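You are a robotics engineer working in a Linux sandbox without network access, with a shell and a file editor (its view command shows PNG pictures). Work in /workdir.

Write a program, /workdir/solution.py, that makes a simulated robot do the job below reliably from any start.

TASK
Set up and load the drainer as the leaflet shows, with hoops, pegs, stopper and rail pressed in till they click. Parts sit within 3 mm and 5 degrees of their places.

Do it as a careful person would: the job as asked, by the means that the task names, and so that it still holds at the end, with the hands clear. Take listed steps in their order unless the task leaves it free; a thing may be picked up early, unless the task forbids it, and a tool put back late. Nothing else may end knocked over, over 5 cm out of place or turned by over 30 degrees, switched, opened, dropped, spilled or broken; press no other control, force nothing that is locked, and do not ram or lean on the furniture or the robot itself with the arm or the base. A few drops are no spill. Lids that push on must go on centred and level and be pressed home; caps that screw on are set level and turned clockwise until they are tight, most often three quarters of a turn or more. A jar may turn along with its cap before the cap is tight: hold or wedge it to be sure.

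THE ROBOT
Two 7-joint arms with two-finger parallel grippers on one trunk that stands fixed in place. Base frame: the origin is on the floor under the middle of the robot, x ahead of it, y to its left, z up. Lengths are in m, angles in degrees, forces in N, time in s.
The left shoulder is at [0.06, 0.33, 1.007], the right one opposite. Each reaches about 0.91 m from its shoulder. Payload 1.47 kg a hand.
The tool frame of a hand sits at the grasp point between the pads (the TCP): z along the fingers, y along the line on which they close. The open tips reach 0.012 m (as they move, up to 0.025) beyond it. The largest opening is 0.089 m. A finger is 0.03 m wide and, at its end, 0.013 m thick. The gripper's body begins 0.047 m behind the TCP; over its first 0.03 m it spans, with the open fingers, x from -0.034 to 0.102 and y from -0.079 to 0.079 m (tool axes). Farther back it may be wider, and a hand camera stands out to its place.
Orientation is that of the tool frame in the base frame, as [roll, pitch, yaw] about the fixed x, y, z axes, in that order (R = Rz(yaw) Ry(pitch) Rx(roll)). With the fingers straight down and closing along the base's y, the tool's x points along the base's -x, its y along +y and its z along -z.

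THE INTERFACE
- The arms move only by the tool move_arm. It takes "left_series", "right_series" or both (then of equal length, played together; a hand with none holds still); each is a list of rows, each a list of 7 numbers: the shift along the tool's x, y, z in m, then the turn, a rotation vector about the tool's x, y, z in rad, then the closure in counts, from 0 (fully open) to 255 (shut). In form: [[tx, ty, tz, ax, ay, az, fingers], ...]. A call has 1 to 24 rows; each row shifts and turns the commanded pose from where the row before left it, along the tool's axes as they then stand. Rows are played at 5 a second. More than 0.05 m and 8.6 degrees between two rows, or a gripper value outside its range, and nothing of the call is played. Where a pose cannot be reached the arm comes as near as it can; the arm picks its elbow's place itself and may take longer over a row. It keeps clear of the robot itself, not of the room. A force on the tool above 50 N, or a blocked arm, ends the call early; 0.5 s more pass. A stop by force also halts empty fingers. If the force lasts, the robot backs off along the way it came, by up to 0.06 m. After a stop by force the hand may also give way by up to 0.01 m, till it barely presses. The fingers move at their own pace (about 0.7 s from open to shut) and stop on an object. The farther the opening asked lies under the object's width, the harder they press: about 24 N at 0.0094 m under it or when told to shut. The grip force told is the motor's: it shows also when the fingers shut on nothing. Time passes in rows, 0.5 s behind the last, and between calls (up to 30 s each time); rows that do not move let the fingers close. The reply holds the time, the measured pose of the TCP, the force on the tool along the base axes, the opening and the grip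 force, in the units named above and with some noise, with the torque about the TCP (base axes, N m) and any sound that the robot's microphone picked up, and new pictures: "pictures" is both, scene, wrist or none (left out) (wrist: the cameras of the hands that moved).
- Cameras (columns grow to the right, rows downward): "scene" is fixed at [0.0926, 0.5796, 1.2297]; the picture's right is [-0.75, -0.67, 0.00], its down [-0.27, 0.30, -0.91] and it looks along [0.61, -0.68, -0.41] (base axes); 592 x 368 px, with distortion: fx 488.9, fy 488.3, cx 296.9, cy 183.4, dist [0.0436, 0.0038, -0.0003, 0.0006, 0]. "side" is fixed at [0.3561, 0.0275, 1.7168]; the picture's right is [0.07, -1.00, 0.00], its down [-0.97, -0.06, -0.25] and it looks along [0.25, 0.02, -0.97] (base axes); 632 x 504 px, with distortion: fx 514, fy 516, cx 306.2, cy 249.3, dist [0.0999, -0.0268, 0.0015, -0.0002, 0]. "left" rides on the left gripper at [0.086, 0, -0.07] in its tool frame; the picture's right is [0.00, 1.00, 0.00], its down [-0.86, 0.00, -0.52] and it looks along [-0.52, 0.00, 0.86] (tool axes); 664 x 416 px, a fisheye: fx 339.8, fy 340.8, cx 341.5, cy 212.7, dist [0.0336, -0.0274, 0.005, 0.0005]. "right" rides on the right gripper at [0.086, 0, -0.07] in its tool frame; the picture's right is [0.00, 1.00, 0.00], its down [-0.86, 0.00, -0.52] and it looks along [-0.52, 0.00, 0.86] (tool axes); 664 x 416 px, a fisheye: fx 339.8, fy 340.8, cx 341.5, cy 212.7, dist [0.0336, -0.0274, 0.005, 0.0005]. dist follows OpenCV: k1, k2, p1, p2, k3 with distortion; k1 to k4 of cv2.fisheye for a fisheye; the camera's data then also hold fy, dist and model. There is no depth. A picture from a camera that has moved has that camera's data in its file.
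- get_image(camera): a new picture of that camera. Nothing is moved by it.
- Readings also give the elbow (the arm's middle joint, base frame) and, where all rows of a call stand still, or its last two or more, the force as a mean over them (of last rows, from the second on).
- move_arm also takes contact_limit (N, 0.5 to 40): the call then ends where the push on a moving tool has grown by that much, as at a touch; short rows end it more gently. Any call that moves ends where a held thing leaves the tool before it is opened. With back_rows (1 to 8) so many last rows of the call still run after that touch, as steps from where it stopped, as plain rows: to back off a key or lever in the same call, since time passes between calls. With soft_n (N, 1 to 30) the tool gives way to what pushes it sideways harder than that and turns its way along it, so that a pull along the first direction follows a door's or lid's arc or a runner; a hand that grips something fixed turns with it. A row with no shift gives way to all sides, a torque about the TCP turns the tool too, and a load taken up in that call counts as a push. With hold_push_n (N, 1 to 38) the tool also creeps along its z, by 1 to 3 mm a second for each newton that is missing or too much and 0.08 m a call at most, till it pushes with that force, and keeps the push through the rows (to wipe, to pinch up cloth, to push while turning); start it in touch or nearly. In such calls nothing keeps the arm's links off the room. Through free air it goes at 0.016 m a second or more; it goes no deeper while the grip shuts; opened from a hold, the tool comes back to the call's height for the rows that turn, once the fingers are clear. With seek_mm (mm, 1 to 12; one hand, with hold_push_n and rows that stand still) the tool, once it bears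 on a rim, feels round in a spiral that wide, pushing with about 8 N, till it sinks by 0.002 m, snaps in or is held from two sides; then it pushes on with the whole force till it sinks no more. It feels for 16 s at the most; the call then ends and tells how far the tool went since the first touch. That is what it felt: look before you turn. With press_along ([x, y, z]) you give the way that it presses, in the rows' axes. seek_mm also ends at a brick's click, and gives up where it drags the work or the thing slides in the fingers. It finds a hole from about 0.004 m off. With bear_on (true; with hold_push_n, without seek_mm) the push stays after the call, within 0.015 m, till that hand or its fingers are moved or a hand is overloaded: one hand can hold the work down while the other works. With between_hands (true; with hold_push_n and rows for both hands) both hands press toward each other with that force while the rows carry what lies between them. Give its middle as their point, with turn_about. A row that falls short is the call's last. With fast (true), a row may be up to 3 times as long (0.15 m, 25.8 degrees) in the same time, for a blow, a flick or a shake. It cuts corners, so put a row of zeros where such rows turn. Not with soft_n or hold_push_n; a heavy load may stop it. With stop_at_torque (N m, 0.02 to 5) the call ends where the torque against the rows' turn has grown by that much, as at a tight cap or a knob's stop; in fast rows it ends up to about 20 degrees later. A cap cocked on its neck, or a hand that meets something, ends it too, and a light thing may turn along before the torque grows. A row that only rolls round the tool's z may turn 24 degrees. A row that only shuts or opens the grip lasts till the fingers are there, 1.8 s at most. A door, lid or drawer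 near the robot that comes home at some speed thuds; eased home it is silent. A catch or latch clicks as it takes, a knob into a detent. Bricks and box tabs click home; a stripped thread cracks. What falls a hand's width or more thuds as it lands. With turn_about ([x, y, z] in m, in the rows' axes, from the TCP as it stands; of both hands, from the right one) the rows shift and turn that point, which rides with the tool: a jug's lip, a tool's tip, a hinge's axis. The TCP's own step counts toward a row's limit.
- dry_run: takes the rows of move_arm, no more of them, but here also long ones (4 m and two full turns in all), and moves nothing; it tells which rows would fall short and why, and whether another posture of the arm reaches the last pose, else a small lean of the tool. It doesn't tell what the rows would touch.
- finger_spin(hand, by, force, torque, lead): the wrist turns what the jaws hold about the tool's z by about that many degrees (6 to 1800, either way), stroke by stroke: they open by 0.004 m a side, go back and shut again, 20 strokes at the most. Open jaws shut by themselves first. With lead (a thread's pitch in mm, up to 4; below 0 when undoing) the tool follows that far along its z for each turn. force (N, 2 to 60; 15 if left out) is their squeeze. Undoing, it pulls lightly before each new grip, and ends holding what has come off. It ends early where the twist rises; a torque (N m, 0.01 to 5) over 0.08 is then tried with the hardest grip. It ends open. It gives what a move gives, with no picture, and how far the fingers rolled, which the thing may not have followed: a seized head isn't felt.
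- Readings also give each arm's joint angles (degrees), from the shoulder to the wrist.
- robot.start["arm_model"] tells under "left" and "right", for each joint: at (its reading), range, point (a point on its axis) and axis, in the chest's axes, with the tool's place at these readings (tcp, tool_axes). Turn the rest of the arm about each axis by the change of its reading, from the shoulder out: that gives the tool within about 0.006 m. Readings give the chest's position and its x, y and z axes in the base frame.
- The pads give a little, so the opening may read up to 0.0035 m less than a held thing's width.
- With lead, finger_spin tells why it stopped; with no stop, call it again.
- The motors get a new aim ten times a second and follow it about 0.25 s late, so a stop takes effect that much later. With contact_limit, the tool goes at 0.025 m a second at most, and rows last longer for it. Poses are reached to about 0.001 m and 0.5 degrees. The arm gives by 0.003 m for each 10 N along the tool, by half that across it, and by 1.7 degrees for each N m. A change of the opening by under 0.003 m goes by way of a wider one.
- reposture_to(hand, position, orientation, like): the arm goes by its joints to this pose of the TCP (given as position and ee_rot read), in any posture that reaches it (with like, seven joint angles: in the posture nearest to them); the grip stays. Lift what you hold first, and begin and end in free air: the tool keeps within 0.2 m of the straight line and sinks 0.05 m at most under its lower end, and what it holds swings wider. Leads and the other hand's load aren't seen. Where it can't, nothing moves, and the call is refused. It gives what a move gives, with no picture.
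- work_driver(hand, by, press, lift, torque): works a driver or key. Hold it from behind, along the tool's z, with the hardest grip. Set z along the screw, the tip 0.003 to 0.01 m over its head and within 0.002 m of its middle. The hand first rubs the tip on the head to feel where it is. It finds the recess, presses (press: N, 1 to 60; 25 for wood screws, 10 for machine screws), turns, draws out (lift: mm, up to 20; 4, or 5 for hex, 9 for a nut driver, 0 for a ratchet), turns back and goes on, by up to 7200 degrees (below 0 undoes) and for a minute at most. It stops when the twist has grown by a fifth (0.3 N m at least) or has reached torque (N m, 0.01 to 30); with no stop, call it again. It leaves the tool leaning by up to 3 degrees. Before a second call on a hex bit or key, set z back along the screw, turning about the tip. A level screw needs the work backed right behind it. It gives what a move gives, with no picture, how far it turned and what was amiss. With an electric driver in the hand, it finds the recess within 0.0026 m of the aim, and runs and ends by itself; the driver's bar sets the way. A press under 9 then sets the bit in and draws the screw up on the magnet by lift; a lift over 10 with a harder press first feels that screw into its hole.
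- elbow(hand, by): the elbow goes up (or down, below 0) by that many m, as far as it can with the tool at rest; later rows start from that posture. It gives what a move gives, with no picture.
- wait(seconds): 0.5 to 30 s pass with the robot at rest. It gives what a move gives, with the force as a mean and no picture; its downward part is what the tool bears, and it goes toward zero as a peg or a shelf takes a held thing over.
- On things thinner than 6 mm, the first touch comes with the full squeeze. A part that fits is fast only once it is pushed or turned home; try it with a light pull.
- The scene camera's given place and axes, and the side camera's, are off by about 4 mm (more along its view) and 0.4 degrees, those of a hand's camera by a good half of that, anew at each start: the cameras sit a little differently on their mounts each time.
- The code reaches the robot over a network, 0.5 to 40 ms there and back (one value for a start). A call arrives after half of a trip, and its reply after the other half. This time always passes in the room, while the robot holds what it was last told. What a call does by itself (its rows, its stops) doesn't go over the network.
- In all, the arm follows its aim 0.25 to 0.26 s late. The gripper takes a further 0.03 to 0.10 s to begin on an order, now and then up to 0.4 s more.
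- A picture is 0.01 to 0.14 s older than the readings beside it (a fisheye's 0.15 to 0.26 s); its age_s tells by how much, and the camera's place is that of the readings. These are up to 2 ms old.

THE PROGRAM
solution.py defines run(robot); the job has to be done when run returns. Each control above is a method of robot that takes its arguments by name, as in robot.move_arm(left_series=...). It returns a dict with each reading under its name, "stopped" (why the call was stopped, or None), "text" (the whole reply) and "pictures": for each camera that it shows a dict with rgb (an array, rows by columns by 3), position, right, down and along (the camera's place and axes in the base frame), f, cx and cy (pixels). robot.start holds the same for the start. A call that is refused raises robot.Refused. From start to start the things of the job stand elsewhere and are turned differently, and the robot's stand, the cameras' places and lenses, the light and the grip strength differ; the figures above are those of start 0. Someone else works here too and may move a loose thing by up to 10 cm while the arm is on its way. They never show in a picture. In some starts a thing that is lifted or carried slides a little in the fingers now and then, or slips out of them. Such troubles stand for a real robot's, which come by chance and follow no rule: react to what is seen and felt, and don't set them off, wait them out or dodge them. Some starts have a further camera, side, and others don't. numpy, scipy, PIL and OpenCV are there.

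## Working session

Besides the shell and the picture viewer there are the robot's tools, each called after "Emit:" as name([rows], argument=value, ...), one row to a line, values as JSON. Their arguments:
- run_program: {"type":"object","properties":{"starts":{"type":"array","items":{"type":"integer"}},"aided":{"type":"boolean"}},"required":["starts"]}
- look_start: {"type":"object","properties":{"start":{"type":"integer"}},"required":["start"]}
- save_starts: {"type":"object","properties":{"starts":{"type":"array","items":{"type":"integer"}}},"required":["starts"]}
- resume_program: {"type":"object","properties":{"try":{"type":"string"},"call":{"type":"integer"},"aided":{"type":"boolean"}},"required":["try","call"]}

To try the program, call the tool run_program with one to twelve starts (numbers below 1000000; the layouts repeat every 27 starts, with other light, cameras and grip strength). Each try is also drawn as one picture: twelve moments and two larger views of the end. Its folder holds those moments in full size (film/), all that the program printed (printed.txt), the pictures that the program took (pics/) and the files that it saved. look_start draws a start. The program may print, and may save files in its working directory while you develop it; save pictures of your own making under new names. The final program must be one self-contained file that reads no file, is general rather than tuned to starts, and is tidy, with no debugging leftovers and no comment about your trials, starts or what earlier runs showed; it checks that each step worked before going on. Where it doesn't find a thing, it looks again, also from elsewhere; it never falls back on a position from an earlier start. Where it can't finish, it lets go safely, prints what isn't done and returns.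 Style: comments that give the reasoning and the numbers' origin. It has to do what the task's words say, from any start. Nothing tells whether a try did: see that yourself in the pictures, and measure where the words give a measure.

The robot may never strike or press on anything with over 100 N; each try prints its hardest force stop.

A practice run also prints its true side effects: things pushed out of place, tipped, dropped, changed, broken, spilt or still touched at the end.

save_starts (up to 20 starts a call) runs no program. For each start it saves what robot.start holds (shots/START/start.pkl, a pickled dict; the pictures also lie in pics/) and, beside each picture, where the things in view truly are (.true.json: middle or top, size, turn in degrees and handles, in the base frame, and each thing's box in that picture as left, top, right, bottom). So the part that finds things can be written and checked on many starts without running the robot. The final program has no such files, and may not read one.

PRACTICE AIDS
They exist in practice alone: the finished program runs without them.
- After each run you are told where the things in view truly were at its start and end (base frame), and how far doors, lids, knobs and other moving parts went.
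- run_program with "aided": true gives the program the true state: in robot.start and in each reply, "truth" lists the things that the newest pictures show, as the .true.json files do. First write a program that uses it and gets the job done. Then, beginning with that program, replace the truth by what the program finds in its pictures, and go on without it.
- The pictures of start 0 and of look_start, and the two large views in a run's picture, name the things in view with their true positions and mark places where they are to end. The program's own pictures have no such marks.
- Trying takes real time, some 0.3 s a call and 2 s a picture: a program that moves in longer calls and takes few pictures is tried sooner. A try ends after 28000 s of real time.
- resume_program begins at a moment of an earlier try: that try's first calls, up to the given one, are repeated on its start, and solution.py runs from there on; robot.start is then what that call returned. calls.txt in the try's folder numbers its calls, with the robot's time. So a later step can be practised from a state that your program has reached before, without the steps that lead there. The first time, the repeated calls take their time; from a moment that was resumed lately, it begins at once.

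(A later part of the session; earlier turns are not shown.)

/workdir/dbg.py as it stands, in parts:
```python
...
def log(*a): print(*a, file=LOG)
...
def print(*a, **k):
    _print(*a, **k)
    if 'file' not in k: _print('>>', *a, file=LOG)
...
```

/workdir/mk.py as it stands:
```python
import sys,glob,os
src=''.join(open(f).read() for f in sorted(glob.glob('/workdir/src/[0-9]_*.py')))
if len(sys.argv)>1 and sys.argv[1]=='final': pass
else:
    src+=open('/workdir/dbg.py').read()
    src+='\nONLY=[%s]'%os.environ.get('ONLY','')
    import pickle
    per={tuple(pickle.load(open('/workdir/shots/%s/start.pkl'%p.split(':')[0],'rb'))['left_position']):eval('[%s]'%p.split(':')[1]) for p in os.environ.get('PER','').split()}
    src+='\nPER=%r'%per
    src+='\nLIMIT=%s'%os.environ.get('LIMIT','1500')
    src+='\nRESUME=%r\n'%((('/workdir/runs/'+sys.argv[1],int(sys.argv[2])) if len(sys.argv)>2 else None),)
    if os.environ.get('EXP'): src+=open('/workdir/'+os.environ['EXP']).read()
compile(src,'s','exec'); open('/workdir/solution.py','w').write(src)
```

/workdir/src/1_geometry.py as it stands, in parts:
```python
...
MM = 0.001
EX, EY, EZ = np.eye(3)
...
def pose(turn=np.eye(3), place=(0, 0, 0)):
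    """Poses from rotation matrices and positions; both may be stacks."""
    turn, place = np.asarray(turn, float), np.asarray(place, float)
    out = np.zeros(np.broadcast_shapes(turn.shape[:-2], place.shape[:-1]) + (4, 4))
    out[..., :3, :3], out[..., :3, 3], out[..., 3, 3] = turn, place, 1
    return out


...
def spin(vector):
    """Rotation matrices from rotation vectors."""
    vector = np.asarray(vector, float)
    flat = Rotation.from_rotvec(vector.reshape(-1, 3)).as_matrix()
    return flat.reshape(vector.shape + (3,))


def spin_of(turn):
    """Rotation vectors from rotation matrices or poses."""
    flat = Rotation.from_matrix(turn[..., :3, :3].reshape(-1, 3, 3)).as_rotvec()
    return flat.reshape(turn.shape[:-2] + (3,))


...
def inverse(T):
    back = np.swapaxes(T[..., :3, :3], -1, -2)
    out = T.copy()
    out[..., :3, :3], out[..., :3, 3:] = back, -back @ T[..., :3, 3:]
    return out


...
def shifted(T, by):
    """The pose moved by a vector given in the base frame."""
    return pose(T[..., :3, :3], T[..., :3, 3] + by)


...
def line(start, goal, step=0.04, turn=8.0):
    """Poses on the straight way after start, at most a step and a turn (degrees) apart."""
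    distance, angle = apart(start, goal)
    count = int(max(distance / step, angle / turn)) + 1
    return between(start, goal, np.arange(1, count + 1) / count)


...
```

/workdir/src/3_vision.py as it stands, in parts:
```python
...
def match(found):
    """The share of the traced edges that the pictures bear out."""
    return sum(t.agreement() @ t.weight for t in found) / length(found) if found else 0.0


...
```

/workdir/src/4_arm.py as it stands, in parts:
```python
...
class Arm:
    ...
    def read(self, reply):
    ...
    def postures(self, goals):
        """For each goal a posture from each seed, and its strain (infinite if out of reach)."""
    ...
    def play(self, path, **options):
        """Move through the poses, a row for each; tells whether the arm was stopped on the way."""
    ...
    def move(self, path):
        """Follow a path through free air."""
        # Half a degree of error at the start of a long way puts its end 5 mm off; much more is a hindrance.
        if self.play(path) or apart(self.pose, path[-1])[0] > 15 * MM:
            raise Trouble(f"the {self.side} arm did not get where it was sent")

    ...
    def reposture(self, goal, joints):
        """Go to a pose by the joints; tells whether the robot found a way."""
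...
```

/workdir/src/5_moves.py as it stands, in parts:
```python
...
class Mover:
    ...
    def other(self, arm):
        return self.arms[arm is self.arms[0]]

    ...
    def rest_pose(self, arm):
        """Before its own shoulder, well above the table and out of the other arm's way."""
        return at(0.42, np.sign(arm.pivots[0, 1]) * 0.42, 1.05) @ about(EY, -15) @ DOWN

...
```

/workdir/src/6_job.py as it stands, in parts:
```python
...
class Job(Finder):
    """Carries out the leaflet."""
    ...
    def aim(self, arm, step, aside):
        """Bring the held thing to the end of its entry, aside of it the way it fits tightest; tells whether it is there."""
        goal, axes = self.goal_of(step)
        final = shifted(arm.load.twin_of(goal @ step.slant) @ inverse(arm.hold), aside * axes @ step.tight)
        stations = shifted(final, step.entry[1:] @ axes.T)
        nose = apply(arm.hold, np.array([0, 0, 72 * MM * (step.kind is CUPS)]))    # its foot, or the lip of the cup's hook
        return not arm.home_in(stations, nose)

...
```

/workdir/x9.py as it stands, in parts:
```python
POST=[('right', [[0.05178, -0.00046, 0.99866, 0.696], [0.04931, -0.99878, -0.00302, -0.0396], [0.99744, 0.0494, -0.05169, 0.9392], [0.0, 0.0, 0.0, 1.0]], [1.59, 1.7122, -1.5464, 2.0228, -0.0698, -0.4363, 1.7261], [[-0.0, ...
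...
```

```bash
cd /workdir; sed -n '/== step 0/,/== step 0 rail call 84/p' runs/044_start3/log.txt | sed 's/  */ /g' | cut -c1-140 | tail -n +12
```

```text
 #33 t105 l n8 p[ 419.3 418.9 1051.7] e[-0.7 -1.1 1.7] a[-0.1 -0.1 -0.2] F[1 0 0] w89.1 
 #34 t108 l reposture_to n0 p[ 503.1 145.7 1050.3] F[0 0 0] w89.1 
 #35 t110 l n9 p[636.1 91.8 919.4] e[ 1.9 0.9 -1.3] a[-0. 0. -0.1] F[0 0 0] w89.1 
 watch [-0.07 0.27 0.1 ] cpu 0.9
 #36 t111 l n1 p[636. 91.9 919.6] e[ 1.8 1. -1.1] a[-0. 0. -0.1] F[0 1 0] w89.1 
 fit rail match 0.72 tint 0.40 n[73, 27] moved [-1.3 -0. -0.2] 0.1deg err[-0.8 0.6 -0.6] tilt 0.1/0 cpu 1.4
 fit base match 0.77 tint 0.68 n[174, 175] moved [-0.5 0.3 -0.5] 0.1deg err[-0.2 0.3 0.2] tilt 0.0/0 cpu 0.5
 #37 t114 r n1 c3.0 p[715.6 -72.6 906.4] e[ 0.1 -0.8 -0.3] a[-0. -0.1 -0.1] F[ 0 0 -1] w4.7 
 #38 t115 r n1 c3.0 p[715.3 -70.8 904.1] e[-0.2 1.1 -0. ] a[ 0.1 -0.2 -0. ] F[0 0 0] w4.7 
 #39 t115 r n1 c3.0 p[715.4 -71.8 901.2] e[-0. 0.1 -0.2] a[ 0.1 -0.1 -0. ] F[ 1 0 -1] w4.7 
 #40 t116 r n1 c3.0 p[715.1 -71.6 898.9] e[-0.4 0.3 0.1] a[-0. -0.1 -0.1] F[ 0 1 -1] w4.7 
 #41 t117 r n1 c3.0 p[715.1 -71.8 896.3] e[-0.4 0.1 -0. ] a[-0. -0.1 -0.1] F[ 0 0 -1] w4.7 
 aim rail True [-0.1 -0.2 15. ]
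 #42 t119 r n19 c2.5 p[715.7 -72.5 891.2] F[0 0 0] w4.7 TOUCH8 
 #43 t122 r n5 h4 s3 p[715.3 -70.6 881.4] F[-1 0 0] w4.7 stopped in row 5 (right hand): it sank and bears again, or is held from two sides; 
 #44 t124 r n12 c13 p[716.7 -70.1 880.8] F[ 0 -1 1] w4.7 TOUCH7 
 #45 t127 r n12 c18 p[716.1 -71.8 866.4] F[ 2 -1 -2] w4.2 TOUCH12 heard: snap
 press True
 land rail True [ 0.2 2.3 -14.8]
 #46 t128 r n2 p[714.3 -71.5 868.5] e[-1.8 0.3 2.1] a[-0.3 0.6 -0.1] F[-1 -1 0] w10.8 
 #47 t130 r n5 p[708.8 -69.5 939. ] e[-1.1 1.8 0.9] a[-0.3 0.7 0.1] F[0 0 0] w10.8 
 #48 t131 l n1 p[636. 91.9 919.5] e[ 1.8 1. -1.2] a[-0. 0. -0.] F[ 0 0 -1] w89.1 
 fit base match 0.76 tint 0.73 n[172, 194] moved [-0.4 -0.2 -0.5] 0.1deg err[-0.3 -0.1 0. ] tilt 0.0/0 cpu 0.7
 fit rail match 0.75 tint 0.00 n[69, 30] moved [-0.7 -0.4 -1.4] 0.4deg err[ 0.2 -0.4 -1.1] tilt 0.3/0 cpu 0.7
 locate rail True 0.0 mm 0.0 deg
== step 1 cup call 48 t131
 fetch cup right cost 2.5 w3+12 z[ 0.15 -0.08 -0.98] x[ 0.86 -0.47 0.17]
 #49 t136 r n8 p[ 764.2 -200. 912.4] e[-2.4 3.3 2.2] a[-0.3 0.6 0. ] F[0 1 0] w10.8 
 #50 t136 r n2 p[ 764.2 -200. 912.4] e[-2.4 3.3 2.2] a[-0.3 0.6 0. ] F[1 0 0] w14.7 
 #51 t137 r n1 p[ 764.2 -200. 912.4] e[-2.4 3.3 2.2] a[-0.3 0.6 0. ] F[0 0 0] w14.7 
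 fit cup match 0.87 tint 0.28 n[45] moved [-0.2 -0.1 0.2] 0.2deg err[ 0.2 -1. -0.7] tilt 0.1/0 cpu 0.2
 #52 t140 r n9 c3.0 p[ 765.1 -203.2 867.8] e[-1.1 0. 2.4] a[-0.2 0.7 -0.1] F[ 0 -1 0] w14.7 
 #53 t141 r n5 c3.0 p[ 768. -204.7 847.6] e[-1.4 0.3 2.8] a[-0.2 0.7 -0.1] F[-1 1 0] w14.7 
 #54 t142 r n2 c3.0 p[ 768.3 -203.7 841.6] e[-1.8 1.7 0.7] a[-0.4 0.3 -0.1] F[ 0 -1 0] w14.7 
 #55 t143 r n1 c3.0 p[ 769.8 -205.3 841.6] e[-0.3 0.1 0.8] a[ 0.2 0.1 -0.1] F[0 0 0] w14.7 
 #56 t144 r n2 p[ 769.6 -205.3 841.3] e[-0.5 0.1 0.5] a[ 0.2 0.1 -0.1] F[0 0 1] w2.8 
 #57 t146 r n3 p[ 770.8 -206. 852.7] e[ 0.7 -0.6 -0.1] a[ 0.2 0.1 -0.1] F[0 0 0] w2.8 
 #58 t149 l n13 p[ 421.6 418. 1046.1] e[ 1.6 -2. -3.9] a[ 0.1 -0.1 0.1] F[1 0 1] w89.1 
 #59 t153 l reposture_to n0 p[ 419.8 419.7 1050.6] F[0 0 0] w89.1 
 #60 t159 r n24 p[ 687.5 -68.3 1002.8] e[ 0.5 -0.3 0.1] a[ 0.1 0.3 -0.1] F[-1 0 -1] w2.8 
 #61 t161 r n8 p[681.1 -34.5 914.3] e[0.6 1.1 0.9] a[-0.2 0.4 -0. ] F[ 0 1 -1] w2.8 
 #62 t164 l reposture_to n0 p[ 411.4 2.2 1050.1] F[0 0 0] w89.1 
 #63 t166 l n7 p[455.7 -34.5 959.6] e[ 0.9 1.7 -0.3] a[ 0. -0.2 -0.1] F[ 0 -1 -1] w89.1 
 watch [-0.37 0. 0.07] cpu 0.9
 #64 t167 l n1 p[455.5 -34.6 959.5] e[ 0.7 1.6 -0.4] a[ 0.1 -0.2 -0.1] F[ 0 0 -1] w89.1 
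 fit cup match 0.65 tint 0.59 n[17, 43] moved [-0. 0.3 -1.6] 0.3deg err[-0.3 0.7 0.5] tilt 0.6/1 cpu 1.4
 fit base match 0.79 tint 0.60 n[90, 84] moved [ 0.5 -0.1 0.1] 0.3deg err[ 0.4 -0.1 0.4] tilt 0.0/0 cpu 0.4
 fit rail match 0.68 tint 0.63 n[33, 2] moved [-0.1 -0.5 -0.1] 0.4deg err[ 0.9 -0.5 0.2] tilt 0.3/0 cpu 0.6
 locate rail True 0.0 mm 0.0 deg
 #65 t171 r n3 c3.0 p[681. -46. 909.4] e[ 0.6 -0.3 1.2] a[0. 0.3 0. ] F[ 0 0 -1] w2.8 
 #66 t171 r n1 c3.0 p[680.3 -45.3 906.9] e[-0.2 0.3 0.9] a[-0.1 0.2 -0. ] F[0 0 0] w2.8 
 #67 t172 r n1 c3.0 p[680.6 -44.8 904.1] e[0.1 0.8 0.3] a[-0.1 0.2 -0. ] F[-1 -1 -1] w2.8 
 #68 t173 r n1 c3.0 p[680.7 -45.2 900.6] e[ 0.2 0.4 -1. ] a[-0.1 0.3 0. ] F[ 0 0 -1] w2.8 
 #69 t174 r n1 c3.0 p[680.7 -45.2 898.2] e[ 0.3 0.4 -1.2] a[-0.1 0.2 -0. ] F[ 0 0 -2] w2.8 
 #70 t174 r n1 c3.0 p[680.2 -45.4 896.5] e[-0.3 0.2 -0.7] a[-0.1 0.2 -0. ] F[-1 0 -2] w2.8 
 #71 t175 r n1 c3.0 p[681.3 -49.1 895. ] e[ 0.8 -0.9 -0.2] a[ 0. 0.2 -0. ] F[ 0 0 -1] w2.8 heard: pop
 suspects [('rail', array([716., -72., 820.]))]
 aim cup True [ 0.9 0.6 15.7]
 #72 t176 r n1 p[680.4 -47.3 912.9] e[-0.2 1. -1.4] a[-0.1 0.2 -0. ] F[ 0 0 -1] w2.8 
 #73 t178 r n2 p[682.5 -35.1 913.8] e[ 1.1 -0.5 -0.5] a[ 0.1 0. -0.1] F[ 0 -1 -1] w2.8 
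>> cup: the cup has unclicked a part
== step 0 rail call 73 t178
 #74 t184 l n24 p[ 424.9 350.6 1036.2] e[-0.6 0.5 0.2] a[-0.2 -0.1 0.2] F[1 0 0] w89.1 
 #75 t186 l n6 p[ 420.7 419.8 1049.9] e[ 0.7 -0.2 -0.1] a[-0.1 -0.1 -0.2] F[0 0 0] w89.1 
 #76 t189 r n16 p[542.5 -93.5 868. ] e[ 1.5 -0.4 -1.2] a[-0.1 0.2 -0.1] F[0 0 0] w2.8 
 #77 t194 l n18 p[637. 12.4 887.7] e[-2. -3.3 3.1] a[-0.3 -0. -0.2] F[ 1 -1 1] w89.1 
 watch [0.16 0.16 0.09] cpu 1.1
 #78 t195 l n1 p[637.1 12.9 887. ] e[-1.9 -2.8 2.4] a[-0.2 0. -0.2] F[ 0 0 -1] w89.1 
 fit cup match 0.72 tint 0.63 n[41, 42] moved [-0. 0.1 -0.7] 0.5deg err[ 0.6 -0.1 -0.3] tilt 0.5/1 cpu 1.5
 #79 t198 r n3 c3.0 p[539.7 -91.5 857.8] e[-1.2 1.2 -0.1] a[ 0.2 -0.2 0.1] F[ 0 0 -1] w2.8 
 #80 t199 r n1 c3.0 p[540.5 -92.8 858.6] e[-0.4 -0.1 0.7] a[-0.3 0. -0. ] F[ 0 0 -1] w2.8 
 #81 t200 r n2 c3.0 p[540.4 -92.9 851.5] e[-0.5 -0.2 0.6] a[-0.2 0. -0. ] F[0 0 0] w2.8 
 #82 t202 r n11 c2.5 p[540.5 -92.8 844. ] F[0 0 1] w2.8 TOUCH8 
 #83 t203 r n2 p[540.5 -92.7 844. ] e[0. 0.1 0. ] a[0. 0. 0.] F[0 0 1] w10.1 
 #84 t204 r n5 p[539.6 -97.4 913. ] e[-0.9 -0.5 -0.7] a[ 0.2 0.2 -0.1] F[0 0 0] w10.1 
== step 0 rail call 84 t204
== step 0 rail call 152 t370
 #153 t375 l n21 p[ 419.6 420.9 1049.7] e[-0.4 0.9 -0.3] a[-0.1 -0.1 -0. ] F[0 1 0] w81.2 
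 #154 t381 r n24 p[636. -66.1 959.7] e[-1.2 0.4 -0.6] a[0.1 0.1 0.2] F[ 0 -1 0] w88.7 
 #155 t383 r n7 p[658.8 -70.4 961.5] e[-2.3 1.6 -1.7] a[ 0.2 -0. 0.2] F[-1 0 0] w88.7 
 #156 t384 r n2 p[658.8 -70.4 961.5] e[-2.3 1.6 -1.7] a[ 0.2 -0. 0.2] F[0 1 0] w50.3 
 #157 t385 r n1 p[658.8 -70.4 961.6] e[-2.3 1.6 -1.6] a[ 0.2 -0. 0.2] F[0 0 0] w50.3 
 fit base match 0.88 tint 0.92 n[156] moved [-0. -0.9 0. ] 0.2deg err[ 0.1 -0.9 0.4] tilt 0.0/0 cpu 0.2
 #158 t388 r n14 c3.0 p[660.5 -71.3 890.6] e[-0.4 0.8 -2.6] a[ 0.2 -0. 0.2] F[0 1 0] w50.3 
 #159 t389 r n1 c3.0 p[660.1 -71.2 891.8] e[-0.8 0.9 -1.4] a[ 0.2 -0. -0.3] F[0 0 1] w50.3 
 #160 t390 r n1 c3.0 p[660.5 -72.7 892.2] e[-0.4 -0.5 -1. ] a[-0.1 0.1 0.1] F[0 0 0] w50.3 
 #161 t391 r n1 c3.0 p[660.4 -72.2 893.9] e[-0.5 -0.1 0.7] a[-0.1 0.1 0.1] F[0 0 0] w50.3 
 #162 t391 r n1 c3.0 p[660.5 -72.2 893.8] e[-0.5 -0. 0.6] a[-0.1 0.1 0. ] F[1 0 0] w50.3 
 #163 t393 r n2 p[660.9 -72.1 893.6] e[-0.1 0.1 0.4] a[0. 0.2 0.1] F[-1 1 0] w4.5 
 #164 t394 r n12 c13 p[661.3 -71.7 892.3] F[-2 0 1] w4.5 TOUCH6 heard: snap
 press True
 #165 t395 r n2 p[661.3 -71.7 892.3] e[0. 0. 0.] a[0. 0. 0.] F[0 0 0] w10.8 
 #166 t397 r n5 p[659.8 -70.3 963.7] e[-1.3 1.4 1.4] a[ 0. -0. -0.1] F[ 0 -1 -1] w10.8 
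== review
 #167 t398 l n2 p[ 419.7 421. 1049.8] e[-0.3 1. -0.2] a[-0.1 -0.1 -0. ] F[-1 1 0] w88.9 
 #168 t399 r n2 p[659.7 -70.2 964.8] e[-1.4 1.5 2.5] a[0. 0. 0.] F[0 0 0] w88.8 
 #169 t405 r n17 p[647.4 88.8 903.1] e[ 0.5 0.5 -0.7] a[ 0.1 0.1 -0.3] F[1 0 0] w88.8 
 #170 t406 r n1 p[647.4 88.7 903.1] e[ 0.5 0.4 -0.7] a[ 0.1 0.1 -0.4] F[ 0 -1 0] w88.8 
 #171 t412 r n19 p[ 420.4 -416.9 1049.6] e[ 0.4 3.1 -0.4] a[-0.2 0.1 -0.3] F[0 0 0] w88.8 
 #172 t416 l n16 p[726.5 117.1 900.8] e[-0.7 3.5 0. ] a[-0. -0.1 0. ] F[1 0 0] w88.9 
 #173 t416 l n1 p[726.3 117.2 899.8] e[-0.9 3.6 -1. ] a[-0. -0.1 0. ] F[0 0 0] w88.9 
 #174 t422 l n12 p[707.5 38. 920.8] e[ 0.8 0.5 -0.7] a[-0.1 0.1 0.1] F[-1 0 0] w88.9 
 #175 t423 l n1 p[707.5 38. 920.7] e[ 0.8 0.5 -0.8] a[-0.1 0.1 0.1] F[ 0 -1 0] w88.9 
 fit base match 0.86 tint 0.65 n[180, 161, 166] moved [0.1 0.8 0.2] 0.0deg err[0.2 0.5 0.5] tilt 0.0/0 cpu 0.6
 fit rail match 0.69 tint 0.00 n[20, 25, 10] moved [-0. -0.3 -0.8] 0.1deg err[-0.1 -0.1 -0.3] tilt 0.1/0 cpu 0.9
 locate rail True 0.0 mm 0.0 deg
 fit cup match 0.77 tint 0.69 n[40, 46, 53] moved [ 1. 0.5 -0.7] 0.8deg err[ 0. 0. -0.3] tilt 2.2/2 cpu 0.2
 locate cup True 1.4 mm 2.2 deg
== step 2 divider call 175 t423
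 fetch divider right cost 2.5 w27+12 z[-0.24 0.63 -0.74] x[-0.27 0.69 0.67]
 #176 t430 r n23 p[ 670.2 -256.2 847.8] e[-0.6 1.1 0.9] a[-0.3 0.3 -0.4] F[0 0 0] w38.7 
 #177 t431 r n1 p[ 670.1 -256.2 847.7] e[-0.7 1.1 0.8] a[ 0.2 0.2 -0.3] F[0 0 0] w38.7 
 fit divider match 0.86 tint 0.75 n[19] moved [ 0.3 0.4 -0.1] 0.3deg err[ 0.3 -0.4 1.4] tilt 87.2/87 cpu 0.1
 #178 t434 r n9 c3.0 p[ 669.6 -256.4 802.1] e[-1.2 0.4 0.1] a[ 0. 0.5 -0.1] F[-1 -1 0] w38.7 
 #179 t435 r n5 c3.0 p[ 664.9 -243.8 786.3] e[-1. -0.3 -0.1] a[ 0. 0.5 -0.1] F[0 1 0] w38.7 
 #180 t436 r n1 c3.0 p[ 664.1 -241. 783.1] e[-0.8 0. -0.4] a[-0.2 -0. -0. ] F[0 1 0] w38.7 
 #181 t437 r n1 c3.0 p[ 665.4 -240.4 784.2] e[0.4 0.7 0.7] a[-0.2 -0. -0. ] F[ 0 1 -1] w38.7 
 #182 t438 r n1 c3.0 p[ 665. -241.6 784. ] e[ 0. -0.5 0.5] a[-0.2 -0. -0.1] F[ 0 -1 1] w38.7 
 #183 t439 r n2 p[ 665. -241.7 784. ] e[ 0. -0.6 0.5] a[ 0.3 -0.1 -0.1] F[ 0 0 -1] w28.1 
 #184 t440 r n3 p[ 664.6 -241.4 794.7] e[-0.4 -0.4 -0.9] a[ 0.3 -0.2 -0.1] F[0 0 0] w28.1 
 #185 t444 l n17 p[ 416.9 421.8 1050.1] e[-3.1 1.8 0.1] a[-0.1 -0. -0.2] F[0 0 0] w88.9 
 #186 t449 r n24 p[ 684.5 -99.2 1014.5] e[-0.6 -2.4 -0.2] a[-0.1 -0. -0.1] F[0 0 0] w28.1 
 #187 t452 r n8 p[693.7 -40.1 996.7] e[ 0.4 -1.2 1.9] a[ 0.3 0.1 -0.3] F[ 0 -1 -1] w28.1 
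 #188 t456 l n15 p[727.4 136.3 991.2] e[-3.4 1.9 -1.8] a[-0.2 0.1 0.1] F[ 0 -1 -1] w88.9 
 watch [0.07 0.27 0.07] cpu 0.6
 #189 t457 l n1 p[728.6 136.4 990.8] e[-2.2 2. -2.2] a[-0.2 0.1 0.1] F[0 1 0] w88.9 
 #190 t460 l n9 p[637.7 131.5 961.8] e[-0.4 2.2 -0.3] a[-0.3 -0.1 0. ] F[-1 0 1] w88.9 
 watch [-0.08 0.29 0.02] cpu 0.5
 #191 t460 l n1 p[637.9 131.6 961.9] e[-0.2 2.3 -0.2] a[-0.3 -0.1 0.1] F[-1 -1 0] w88.9 
 fit divider match 0.83 tint 0.60 n[14, 12, 17] moved [ 5. 0.1 -1. ] 3.4deg err[ 0.6 0.1 -0.7] tilt 3.6/4 cpu 0.3
 fit base match 0.81 tint 0.40 n[167, 115, 31] moved [-0.2 0.3 -0.3] 0.1deg err[-0.1 0.5 0.1] tilt 0.0/0 cpu 0.3
 fit rail match 0.63 tint 0.55 n[19, 21, 2] moved [-0.2 -0.1 -0.4] 0.2deg err[-0.4 0.2 -0.1] tilt 0.1/0 cpu 0.8
 locate rail True 0.0 mm 0.0 deg
 fit cup match 0.76 tint 0.48 n[36, 35, 33] moved [ 0.8 0.8 -0.8] 0.7deg err[-0.3 0.5 -0.5] tilt 2.2/2 cpu 0.2
 locate cup True 1.2 mm 2.2 deg
 #192 t464 r n2 c3.0 p[691.9 -40.8 996.8] e[ 1. -1.4 1.3] a[ 0.3 -0.2 -0.4] F[0 0 0] w28.1 
 #193 t465 r n1 c3.0 p[690.7 -39.4 992.9] e[-0.3 0.1 -0.3] a[ 0.3 -0.2 -0.3] F[ 0 -1 0] w28.1 
 #194 t466 r n1 c3.0 p[690.4 -39.8 990.6] e[-0.6 -0.2 -0.1] a[ 0.3 -0.2 -0.3] F[ 0 -1 0] w28.1 
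 #195 t466 r n1 c3.0 p[690.4 -39.9 987.9] e[-0.6 -0.2 -0.5] a[ 0.3 -0.2 -0.4] F[0 0 1] w28.1 
 #196 t467 r n1 c3.0 p[690.3 -39.5 985.5] e[-0.7 0.3 -0.4] a[ 0.3 -0.2 -0.3] F[0 0 0] w28.1 
 #197 t468 r n1 c3.0 p[690. -40.4 983.2] e[-1. -0.5 -0.3] a[ 0.3 -0.2 -0.3] F[0 0 0] w28.1 
 aim divider True [ 0.3 -0.6 85.7]
 #198 t469 r n1 c2 p[690.5 -41.6 962.7] e[-0.4 -1. -1.1] a[ 0.3 -0.2 -0.3] F[0 0 0] w28.1 
 sink divider [ 0.9 -0.1 65.2]
 #199 t470 r n2 p[690.5 -41.4 963. ] e[-0.4 -0.8 -0.8] a[ 0.3 -0.2 -0.3] F[0 1 0] w35.2 
 #200 t472 r n5 p[ 672.4 -43.4 1025.6] e[-1.4 -2.6 -1. ] a[-0. 0. 0.] F[ 0 0 -1] w35.2 
 #201 t473 l n1 p[637.9 131.5 961.9] e[-0.2 2.2 -0.2] a[-0.3 -0.1 0.1] F[0 0 1] w88.9 
 fit base match 0.88 tint 0.39 n[115, 36] moved [-0.8 0.4 0. ] 0.1deg err[-0.7 0.7 0.3] tilt 0.0/0 cpu 0.3
 fit rail match 0.71 tint 0.46 n[21, 4] moved [-0.5 -0. -0.2] 0.1deg err[-0.8 0.3 0.2] tilt 0.1/0 cpu 0.5
 locate rail True 0.0 mm 0.0 deg
 fit cup match 0.80 tint 0.59 n[33, 28] moved [ 0.2 1.1 -0.8] 0.3deg err[-1.1 0.8 -0.4] tilt 1.8/2 cpu 0.1
 locate cup True 0.8 mm 1.8 deg
 fit divider match 0.77 tint 0.47 n[5, 8] moved [0.1 0.6 0.1] 0.4deg err[-1. 0.2 -1. ] tilt 2.0/2 cpu 0.0
 locate divider True 0.6 mm 0.4 deg
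== review
 #202 t475 r n2 p[ 672.5 -43.3 1025.6] e[-1.3 -2.5 -1. ] a[-0. 0. 0.] F[1 1 0] w89.0 
 #203 t481 l n18 p[ 420.2 420.4 1051.4] e[0.2 0.4 1.4] a[-0.3 -0. 0.2] F[0 1 1] w88.9 
 #204 t483 r n9 p[609.8 41.7 889.1] e[-2.4 -0.7 -1.6] a[-0. 0. -0.2] F[0 0 0] w89.0 
 #205 t484 r n1 p[609.8 41.6 889.3] e[-2.4 -0.8 -1.4] a[-0. 0. -0.2] F[0 1 1] w89.0 
 #206 t491 r n24 p[ 448.7 -351.8 1021.7] e[-0.5 -2.8 -3.6] a[ 0.1 -0.3 0. ] F[0 1 0] w89.0 
 #207 t493 r n6 p[ 417.5 -422.2 1047.6] e[-2.5 -2.2 -2.4] a[ 0.2 -0.4 -0. ] F[0 0 0] w89.0 
 #208 t497 l n16 p[685.2 82.8 915.1] e[-0.1 -3.1 0.3] a[-0. -0.1 -0.1] F[ 0 0 -1] w88.9 
 #209 t497 l n1 p[685. 82.8 914.6] e[-0.3 -3.1 -0.2] a[ 0.1 -0.1 -0.1] F[ 0 1 -1] w88.9 
 #210 t503 l n16 p[662.3 127.7 889.1] e[-0.6 0.3 0.6] a[-0.1 -0.1 0.1] F[0 0 0] w88.9 
 #211 t504 l n1 p[662.3 127.6 889.1] e[-0.6 0.2 0.6] a[-0.1 -0.1 0.1] F[ 0 -1 0] w88.9 
 fit base match 0.83 tint 0.68 n[153, 185, 169] moved [-0.2 0.2 0.1] 0.1deg err[-0.3 0.5 0.4] tilt 0.0/0 cpu 0.7
 fit rail match 0.68 tint 0.62 n[23, 21, 23] moved [-0.1 -0.1 -0.3] 0.5deg err[-0.4 0.4 0.1] tilt 0.1/0 cpu 0.8
 locate rail True 0.0 mm 0.0 deg
 fit cup match 0.79 tint 0.71 n[20, 42, 34] moved [ 1. 0.3 -0.1] 1.5deg err[-0.2 0.2 0.3] tilt 3.0/2 cpu 0.2
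 locate cup True 1.3 mm 3.0 deg
 fit divider match 0.75 tint 0.63 n[3, 6, 5] moved [ 0.1 -0.5 -0.4] 0.4deg err[-0.1 -1.3 -0.9] tilt 3.2/2 cpu 0.1
 locate divider True 0.6 mm 0.4 deg
 #212 t510 l n19 p[ 420. 419.9 1050.7] e[ 0. -0.1 0.7] a[-0.3 -0.1 -0.1] F[0 0 0] w88.9 
 #213 t512 r n5 p[ 418. -421.1 1047.6] e[-2. -1.1 -2.4] a[ 0.2 -0.3 -0. ] F[0 0 0] w89.0 
>> The drainer is set up and loaded.
cpu 129
```

```bash
cd /workdir; for d in runs/039_start* runs/040_start* runs/041_start* runs/044_start2 runs/044_start7; do echo "--- $d"; awk '/fetch rail/{print} /aim rail/{f=1} f{print} /land rail/{f=0}' $d/log.txt | grep -v "press\|fit" | sed 's/  */ /g; s/stopped in row.*sides;/SANK/' | cut -c1-120; done
```

```text
--- runs/039_start54
 fetch rail right cost 0.0 w5+12 z[ 0.17 -0. -0.98] x[0.98 0. 0.17]
 aim rail True [-0.1 0.5 15. ]
 #167 t381 r n19 c2.5 p[ 714.7 -121.9 889.3] F[-1 0 1] w4.7 TOUCH8 
 #168 t385 r n5 h4 s3 p[ 715. -123. 880.] F[ 1 -1 0] w4.7 SANK the commanded pose is now t 
 #169 t386 r n12 c13 p[ 714.9 -122. 878.5] F[-1 1 -2] w4.7 TOUCH6 heard: snap
 land rail True [-0.7 0.4 -1.4]
--- runs/039_start56
 fetch rail right cost 0.0 w5+12 z[ 0.17 0. -0.98] x[0.98 0. 0.17]
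 aim rail True [-0.2 -0.2 14.6]
 #199 t406 r n19 c2.5 p[715.2 -71.3 880.4] F[0 0 0] w4.7 TOUCH16 
 #200 t408 r n12 c13 p[715.7 -71.1 879.2] F[-3 -2 2] w4.7 TOUCH7 heard: snap
 land rail True [-0.3 1.2 -1.2]
--- runs/039_start64
 fetch rail right cost 0.1 w5+12 z[ 0.34 -0. -0.94] x[0.94 0. 0.34]
 aim rail True [ 0.1 -0.9 15.2]
 #173 t383 r n19 c2.5 p[712. -21.8 881. ] F[0 0 0] w4.6 TOUCH18 
 #174 t385 r n12 c13 p[712.7 -21.9 879.7] F[-1 -3 -2] w4.6 TOUCH7 heard: snap
 land rail True [-0.1 1.5 -1.8]
--- runs/040_start0
 fetch rail right cost 0.0 w5+12 z[ 0.17 -0. -0.99] x[0.99 0. 0.17]
 aim rail True [ 0.7 0.2 14.5]
 #186 t391 r n19 c2.5 p[ 715.1 -122. 880.3] F[0 0 0] w4.8 TOUCH16 
 #187 t393 r n12 c13 p[ 715.1 -122.1 878.7] F[-3 -1 1] w4.8 TOUCH6 heard: snap
 land rail True [ 0.3 1.1 -2. ]
--- runs/040_start1
 fetch rail right cost 0.0 w5+12 z[-0. 0. -1.] x[ 1. 0. -0.]
 aim rail True [-0.2 0.2 15.9]
 #178 t372 r n19 c2.5 p[ 716.1 -222. 890.1] F[ 1 0 -2] w4.6 TOUCH10 
 #179 t390 r n5 h4 s3 p[ 714.5 -223.1 881.3] e[-1.6 -1.1 -8.8] F[2 1 3] w4.6 
 #180 t392 r n12 c13 p[ 715.3 -222.4 880.3] F[4 2 0] w4.6 TOUCH7 heard: snap
 land rail True [ 0.5 1.3 -1.3]
--- runs/040_start3
 fetch rail right cost 0.0 w5+12 z[ 0.17 0. -0.98] x[ 0.98 -0. 0.17]
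 aim rail True [-0. -0.4 15.3]
 #185 t399 r n19 c2.5 p[713.6 -72.4 880.8] F[0 0 1] w4.7 TOUCH17 
 #186 t402 r n12 c13 p[713.9 -72.3 879.4] F[4 2 0] w4.7 TOUCH8 heard: snap
 land rail True [-0.8 1.1 -1.5]
--- runs/040_start7
 fetch rail right cost 0.0 w5+12 z[ 0.17 0. -0.98] x[0.98 0. 0.17]
 aim rail True [-0.2 0.2 15.1]
 #184 t393 r n19 c2.5 p[ 714.1 -122.1 880.1] F[-1 0 0] w4.9 TOUCH17 
 #185 t394 r n12 c13 p[ 714.7 -121.9 878.5] F[-3 -1 0] w4.9 TOUCH6 heard: snap
 land rail True [-0.4 1.8 -1.2]
--- runs/041_start58
 fetch rail right cost 0.0 w5+12 z[ 0.17 0. -0.98] x[0.98 0. 0.17]
 aim rail True [-0.1 0. 15.5]
 #178 t411 r n19 c2.5 p[ 713.1 -171.8 880. ] F[0 0 1] w4.9 TOUCH17 
 #179 t413 r n12 c13 p[ 713.6 -172.1 878.9] F[ 2 -1 -2] w4.9 TOUCH6 heard: snap
 land rail True [ 0.3 0.8 -1.5]
 fetch rail right cost 0.0 w5+12 z[ 0.19 -0.1 -0.98] x[0.98 0.03 0.18]
 fetch rail right cost 0.0 w5+12 z[ 0.19 -0.06 -0.98] x[0.98 0.01 0.19]
 aim rail True [-0.4 0.3 16.1]
 #431 t898 r n19 c2.5 p[ 714.3 -171.7 879.9] F[-1 1 -1] w4.9 TOUCH16 
 #432 t900 r n12 c13 p[ 714.5 -172. 878.4] F[ 0 -1 -2] w4.9 TOUCH6 heard: snap
 land rail True [-0.1 1.3 -1.2]
--- runs/041_start60
 fetch rail right cost 0.0 w5+12 z[ 0.17 0. -0.99] x[0.99 0. 0.17]
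 aim rail True [-0.1 -0.4 15.5]
 #188 t514 r n19 c2.5 p[ 713.8 -121.8 880.9] F[0 0 0] w4.8 TOUCH17 
 #189 t516 r n12 c13 p[ 714.2 -121.4 879.7] F[-1 0 0] w4.8 TOUCH6 heard: snap
 land rail True [-0.4 0.7 -1.3]
--- runs/041_start62
--- runs/041_start67
 fetch rail right cost 0.0 w5+12 z[ 0. -0. -1.] x[1. 0. 0.]
 aim rail True [-0.2 0. 15.5]
 #197 t409 r n19 c2.5 p[ 717.2 -221.5 883.5] F[0 0 0] w4.8 TOUCH17 
 #198 t411 r n12 c13 p[ 717.4 -222. 882.3] F[0 0 1] w4.8 TOUCH5 heard: snap
 land rail True [-0.1 0.2 -1.8]
--- runs/041_start69
 fetch rail right cost 0.0 w5+12 z[ 0.17 -0. -0.99] x[ 0.99 -0. 0.17]
 aim rail True [ 0.1 -0.3 15.6]
 #221 t588 r n19 c2.5 p[715.7 -71.3 880.7] F[0 0 0] w4.7 TOUCH16 
 #222 t590 r n12 c13 p[716.1 -71.3 879.3] F[-2 -2 -1] w4.7 TOUCH6 heard: snap
 land rail True [-0.2 0.4 -0.6]
--- runs/041_start77
--- runs/044_start2
 fetch rail right cost 0.0 w5+12 z[ 0.17 -0. -0.98] x[ 0.98 -0. 0.17]
 aim rail True [-0.1 -0.5 15.4]
 #40 t116 r n19 c2.5 p[715. -71.4 880.7] F[0 1 2] w5.2 TOUCH18 
 #41 t118 r n12 c13 p[715.1 -71.4 879.3] F[-2 0 1] w5.2 TOUCH6 heard: snap
 land rail True [-0.7 0.6 -1.3]
--- runs/044_start7
 fetch rail right cost 0.0 w5+12 z[ 0.17 0. -0.99] x[0.99 0. 0.17]
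 aim rail True [ 0.7 0.1 14.5]
 #41 t112 r n19 c2.5 p[ 714.8 -122.1 880.6] F[0 0 0] w4.8 TOUCH16 
 #42 t114 r n12 c13 p[ 714.4 -122.1 878.9] F[-1 -1 0] w4.8 TOUCH6 heard: snap
 land rail True [-0.1 0.7 -1.2]
```

```bash
cd /workdir; cat > t63.py <<'E'
import glob,re,collections,numpy as np,sys
np.set_printoptions(precision=2,suppress=True,linewidth=200)
D=collections.defaultdict(list)
for f in sorted(sum((glob.glob(f'runs/{n}_start*/log.txt') for n in sys.argv[1:]),[])):
    L=open(f).read().splitlines(); side=None
    for i,l in enumerate(L):
        m=re.match(r'\s+fetch (\w+) (\w+)',l)
        if m: side=m[2]
        m=re.match(r'\s+aim (\w+) ',l)
        if m:
            k=m[1]; j=i
            while 'watch' not in L[j]: j-=1
            E={}
            for x in L[j:i]:
                mm=re.match(r'\s+fit (\w+) .*err\[(.*?)\]',x)
                if mm and mm[1] not in E: E[mm[1]]=np.array(mm[2].split(),float)
            ref={'divider':'cup'}.get(k,'base')
            if k in E and ref in E: D[k,side].append(np.r_[E[k],E[ref]])
for k,v in sorted(D.items()):
    v=np.array(v); print(k,len(v),'part',v[:,:3].mean(0),v[:,:3].std(0),'holder',v[:,3:].mean(0),v[:,3:].std(0),'rel sd',(v[:,:3]-v[:,3:]).std(0))
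E
python3 t63.py 039 040 041 044
```

```text
('cup', 'left') 1 part [ 0.3  0.6 -0.2] [0. 0. 0.] holder [0.3 0.3 0.4] [0. 0. 0.] rel sd [0. 0. 0.]
('cup', 'right') 16 part [ 0.04  0.09 -0.46] [0.43 0.33 0.74] holder [ 0.16 -0.1   0.64] [0.4  0.29 0.33] rel sd [0.41 0.4  0.65]
('divider', 'left') 1 part [ 0.3  0.2 -1.1] [0. 0. 0.] holder [-0.7  0.6  0. ] [0. 0. 0.] rel sd [0. 0. 0.]
('divider', 'right') 19 part [ 0.19 -0.12  0.24] [0.38 0.37 0.87] holder [-0.11  0.03 -0.28] [0.32 0.43 0.23] rel sd [0.43 0.47 0.86]
('glass', 'left') 7 part [-0.31  0.04 -0.07] [0.44 0.3  0.74] holder [ 0.47 -0.39  0.9 ] [0.2  0.35 0.28] rel sd [0.54 0.49 0.56]
('glass', 'right') 13 part [ 0.32 -0.1  -0.27] [0.29 0.33 0.36] holder [0.26 0.01 0.86] [0.32 0.39 0.15] rel sd [0.43 0.54 0.36]
('hoop', 'left') 33 part [-0.02 -0.16 -0.41] [0.32 0.55 1.94] holder [ 0.   -0.15  0.7 ] [0.35 0.56 0.31] rel sd [0.44 0.7  1.86]
('hoop', 'right') 8 part [ 0.23 -0.04  0.14] [0.37 0.29 0.88] holder [-0.23 -0.09  1.  ] [0.26 0.51 0.14] rel sd [0.34 0.61 0.85]
('peg', 'left') 17 part [ 0.35 -0.15  0.03] [0.34 0.31 0.57] holder [0.36 0.03 0.81] [0.2  0.34 0.31] rel sd [0.34 0.39 0.44]
('peg', 'right') 10 part [ 0.05 -0.15  0.07] [0.33 0.29 0.53] holder [0.13 0.19 1.01] [0.26 0.3  0.25] rel sd [0.33 0.39 0.39]
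('rail', 'right') 20 part [-0.01  0.14 -0.62] [0.52 0.27 0.36] holder [ 0.31 -0.2   0.58] [0.25 0.33 0.38] rel sd [0.46 0.36 0.37]
('saucer', 'left') 17 part [0.06 0.03 0.01] [0.48 0.67 0.96] holder [ 0.29 -0.55  0.86] [0.3  0.46 0.23] rel sd [0.44 0.69 0.86]
('saucer', 'right') 4 part [ 0.12 -0.47  0.57] [0.39 0.29 0.19] holder [0.32 0.05 1.  ] [0.24 0.86 0.2 ] rel sd [0.34 1.07 0.22]
('stopper', 'left') 1 part [-0.7  0.1 -2.5] [0. 0. 0.] holder [0.2 0.9 0.2] [0. 0. 0.] rel sd [0. 0. 0.]
('stopper', 'right') 10 part [ 0.34  0.3  -0.47] [0.56 0.48 0.61] holder [0.47 0.29 0.81] [0.38 0.53 0.38] rel sd [0.43 0.62 0.57]
```

```bash
cd /workdir; sed -n '/== step 1 cup call 102/,/== step 0 rail call 152/p' runs/044_start3/log.txt | sed 's/  */ /g; s/ a\[[^]]*\]//' | cut -c1-150; for d in runs/039_start* runs/040_start* runs/041_start*; do grep -h " c13 \| c18 \| h4 " $d/log.txt | awk '{s=($0~/snap/)?"S":"-"; k=($0~/ h4 /)?"seek":(($0~/ c13 /)?"13":"18"); printf "%s%s ",k,s}'; echo; done
```

```text
== step 1 cup call 102 t249
 fetch cup right cost 0.5 w57+12 z[ 0.34 -0. -0.94] x[0.94 0. 0.34]
 #103 t257 l n23 p[ 419.6 423.1 1050.6] e[-0.4 3.1 0.6] F[0 1 0] w89.1 
 #104 t258 r reposture_to n0 p[ 495.7 -126.5 1050.4] F[0 1 0] w88.8 
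 #105 t261 r n9 p[565.2 -94.9 909.3] e[0.8 0.4 2. ] F[0 0 0] w68.8 
 #106 t261 r n1 p[565.1 -94.9 909.4] e[0.7 0.4 2.1] F[0 0 0] w68.8 
 fit cup match 0.87 tint 0.54 n[46] moved [ 0.4 -0.7 0.2] 0.2deg err[ 0.4 -0.4 -0.4] tilt 0.3/0 cpu 0.1
 #107 t264 r n9 c3.0 p[564.5 -97.1 862.7] e[-0.5 -1. 0. ] F[0 0 0] w68.8 
 #108 t266 r n5 c3.0 p[572. -97. 843.8] e[-0.1 -0.8 0.9] F[0 0 0] w68.8 
 #109 t266 r n1 c3.0 p[574. -96.1 839.4] e[0.5 0.1 0.3] F[ 0 1 -1] w68.8 
 #110 t268 r n2 p[573.8 -96.1 839.6] e[0.3 0.1 0.5] F[0 0 1] w57.2 
 #111 t269 r n3 p[573.4 -95.2 851.5] e[-0.1 1. 0.4] F[ 0 0 -1] w57.2 
 #112 t271 r n18 p[575.3 -95.8 991.6] F[0 0 0] w0.0 stopped in row 7 (right hand): the held thing left the tool; the commanded pose is now the measure
>> cup: the cup has left the right hand
 #113 t272 r n2 p[ 573.4 -95.4 1041.2] e[-1.9 0.4 -0.3] F[0 0 0] w0.0 
 #114 t274 r n2 p[ 574.1 -95.5 1041.6] e[-1.2 0.3 0.1] F[1 0 0] w88.7 
 #115 t278 r n8 p[588.7 -91.5 920.2] e[ 0.3 0.9 -1.7] F[0 0 0] w88.7 
 #116 t278 r n1 p[588.6 -91.5 920.4] e[ 0.2 0.9 -1.5] F[0 0 0] w88.7 
 #117 t284 r n12 p[522.6 -30.5 890.5] e[-0.8 -0.2 -3.2] F[0 0 1] w88.7 
 #118 t284 r n1 p[522.7 -30.5 890.6] e[-0.7 -0.2 -3.1] F[0 0 0] w88.7 
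 #119 t288 r n8 p[514.5 -87.4 906.9] e[-2.1 0.2 -1.1] F[ 0 0 -1] w88.7 
 #120 t289 r n1 p[514.6 -87.3 906.9] e[-2. 0.3 -1.1] F[0 1 0] w88.7 
 admit cup [0.8 0.52 0.51 0.49 0.49] [ 561.6 -154.1 788.9] err[-0.4 -0.1 -0.1] tilt 60.6/61
== step 1 cup call 120 t289
 fetch cup left cost 2.4 w74+12 z[-0.04 -0.16 -0.99] x[-0.08 -0.98 0.16]
 #121 t322 r n15 p[ 418.2 -420.3 1048.2] e[-1.8 -0.3 -1.8] F[0 0 0] w88.7 
 #122 t327 l n20 p[ 560.6 -173.4 886.2] e[-0.5 -1.6 3.7] F[-1 -1 0] w86.1 
 #123 t328 l n1 p[ 560.6 -173.4 886.2] e[-0.5 -1.6 3.7] F[1 0 0] w86.1 
 fit cup match 0.77 tint 0.62 n[50] moved [ 0.4 0.6 -0.1] 1.2deg err[ 0.1 0.5 -0.2] tilt 59.9/61 cpu 0.2
 #124 t330 l n9 c3.0 p[ 557.1 -169.6 838.7] e[-4.2 1. 1.1] F[0 0 1] w86.1 
 #125 t332 l n5 c3.0 p[ 557. -173.4 819.2] e[-3.8 0.9 2.3] F[ 0 -1 1] w86.1 
 #126 t333 l n2 c3.0 p[ 558.6 -174. 813.3] e[-2.1 1. 0.3] F[0 0 1] w86.1 
 #127 t334 l n1 c3.0 p[ 559.8 -173.6 813.2] e[-0.9 1.3 0.2] F[0 0 0] w86.1 
 #128 t334 l n1 c3.0 p[ 559.5 -174.6 813. ] e[-1.2 0.3 -0. ] F[0 0 0] w86.1 
 #129 t335 l n1 c3.0 p[ 559.5 -174.6 812.4] e[-1.2 0.3 -0.6] F[-1 0 0] w86.1 
 #130 t336 l n1 c3.0 p[ 559.5 -174.5 813.1] e[-1.2 0.4 0.1] F[ 0 0 -1] w86.1 
 #131 t337 l n1 c3.0 p[ 560.3 -175.2 813.1] e[-0.4 -0.2 0.1] F[-1 1 0] w86.1 
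 #132 t337 l n1 c3.0 p[ 560.3 -176.2 813.1] e[-0.4 -1.3 0.1] F[0 0 0] w86.1 
 #133 t338 l n1 c3.0 p[ 561.5 -175.5 812.9] e[ 0.9 -0.5 -0.1] F[-1 0 0] w86.1 
 #134 t340 l n2 p[ 561.5 -175.1 813.4] e[ 0.9 -0.1 0.4] F[ 0 0 -1] w74.2 
 #135 t341 l n3 p[ 560.7 -174. 825.6] e[0. 1. 0.6] F[1 0 0] w74.2 
 #136 t346 l n24 p[716.4 -28.6 954.9] e[ 0.5 -0.4 3. ] F[0 0 0] w74.2 
 #137 t347 l n2 p[716.6 -29.1 901.2] e[ 0.6 -0.9 2.9] F[ 0 -1 0] w74.2 
 #138 t354 r n24 p[517.2 -86.8 957.4] e[-1.8 0.8 -1.8] F[-1 0 1] w88.7 
 #139 t355 r n5 p[532.5 -42.5 947.3] e[-0.2 -0.2 0.2] F[0 0 0] w88.7 
 watch [-0.29 0. 0.06] cpu 1.1
 #140 t356 l n1 p[716.3 -29. 900.7] e[ 0.3 -0.8 2.4] F[ 0 0 -1] w74.2 
 fit cup match 0.76 tint 0.37 n[39, 21] moved [ 0. 1. -0.9] 0.9deg err[ 0.3 0.6 -0.2] tilt 1.1/1 cpu 1.3
 fit base match 0.71 tint 0.42 n[3, 126] moved [0.2 0.4 0. ] 0.3deg err[0.3 0.3 0.4] tilt 0.0/0 cpu 0.3
 fit rail match 0.68 tint 0.61 n[41] moved [ 0. 0.5 -0.1] 0.5deg err[0. 0.4 0.3] tilt 0.1/0 cpu 0.6
 locate rail True 0.0 mm 0.0 deg
 #141 t360 l n3 c3.0 p[717.9 -38.7 893.6] e[ 1.8 -0.7 1.4] F[-1 0 0] w74.2 
 #142 t360 l n1 c3.0 p[715.2 -37.7 888.9] e[-0.9 0.3 -1.2] F[ 0 -1 -1] w74.2 
 #143 t361 l n1 c3.0 p[716.3 -38. 887.7] e[ 0.3 0. -0.2] F[0 1 0] w74.2 
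 #144 t362 l n1 c3.0 p[716.2 -38.2 885.4] e[ 0.1 -0.2 -0.3] F[0 0 0] w74.2 
 #145 t363 l n1 c3.0 p[715.2 -37.7 882.5] e[-0.8 0.3 -1. ] F[ 0 1 -1] w74.2 
 #146 t363 l n1 c3.0 p[716. -37.9 881.4] e[-0. 0.1 0.2] F[-1 0 0] w74.2 
 #147 t364 l n1 c3.0 p[715.2 -39.8 878.9] e[-0.8 0.7 -0.3] F[ 0 -1 -1] w74.2 
 aim cup True [-0.5 -0.8 15.7]
 #148 t365 l n1 c3 p[716.4 -39.1 865. ] e[0.5 1.3 0.6] F[ 0 0 -1] w74.2 heard: pop
 suspects [('rail', array([716., -72., 820.]))]
 sink cup [-1.2 0.4 1.8]
 #149 t366 l n1 c3 p[716.5 -39.3 863.7] e[0.6 1.1 0. ] F[0 1 0] w74.2 
 sink cup [-1. 0.6 0.5]
 #150 t367 l n2 p[716.4 -39.1 862.9] e[ 0.5 1.3 -0.8] F[ 0 -1 1] w81.2 
 #151 t369 l n5 p[716.4 -14.5 915. ] e[-0.1 0.9 -0.9] F[0 0 1] w81.2 
 #152 t370 l n1 p[716.4 -14.6 915. ] e[-0.1 0.8 -0.9] F[0 0 0] w81.2 
>> cup: a part has come unclicked
== step 0 rail call 152 t370
13S 13S 13S 13S 13S 13S seek- 13S 
13S seek- 13S 13- 18- 13S 13- 18- 13S 13S seek- 13S 13S 13S 13S 
13S 13S 13S 13S seek- 13S 13S 13S 
seek- 13S 13S seek- 13S 13S 13S 13S 13S 
13S 13S 13S 13S 13S 13S seek- 13S 13S 
seek- 13S 13S 13S seek- 13S seek- 13S 13S 13S 
13S 13S 13S 13S seek- 13S 13S 13S 13S 13S 
13S 13S 13S seek- 13S 13S 13S 13S 13- 18- 13- 18- 13S 13- 18- 13- 18- 13- 18- 13- 18- 13- 18- 13- 18- 13- 18- 13- 18- 13S 13S 13S 
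seek- 13S 13S 13S seek- 13S seek- 13S 13S 13S 
13S 13S 13S 13S 13- 18- 13- 18- 13- 18- 13- 18- 13- 18- 13- 18- 13- 18- 13- 18- 13S seek- 13S 
13S 13S 13S 13S 13S 13S 13S 13S 
13S 13S seek- 13S 13S 13S 13S 13S 13S 13S 13S 
seek- 13- 18- 13S 13S seek- 13S 13S 13S 
```

```bash
cd /workdir; head -1 x9.py > x11.py; cat >> x11.py <<'E'
def work(job):
    data={}
    for k in (1,3):
        side,P,q,hold=POST[k]
        R=job.arms[side=='right']; rb=job.robot
        P=np.array(P); P=pose(spin(spin_of(P)),P[:3,3]); top=shifted(P,0.06*EZ)
        O=job.other(R); rest=job.rest_pose(O); Q,S=O.postures(rest); O.reposture(rest,Q[np.argmin(S)])
        R.reposture(shifted(top,0.06*EZ),np.array(q)); R.move(line(R.aim,top))
        def go(name,offs,**o):
            L=[]
            for d in offs:
                R.play([shifted(top,np.array(d)*MM)],**o); L.append(np.r_[R.aim[:3,3]*1e3,R.pose[:3,3]*1e3,np.degrees(spin_of(R.pose@inverse(R.aim))),np.degrees(R.joints)])
            data[k,name]=np.array(L); pickle.dump(data,open('scan.pkl','wb'))
        go('down',[(0,0,-z) for z in np.arange(0,40,0.7)])
        go('x',[(x,0,-40) for x in np.arange(0,14,0.35)])
        go('y',[(14,y,-40) for y in np.arange(0,14,0.35)])
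        go('updown',[(14,14,-40+5*(i%2)) for i in range(24)])
Job.work=work; Job.finish=lambda job:0
E
EXP=x11.py python3 mk.py
```

```text
(no output)
```

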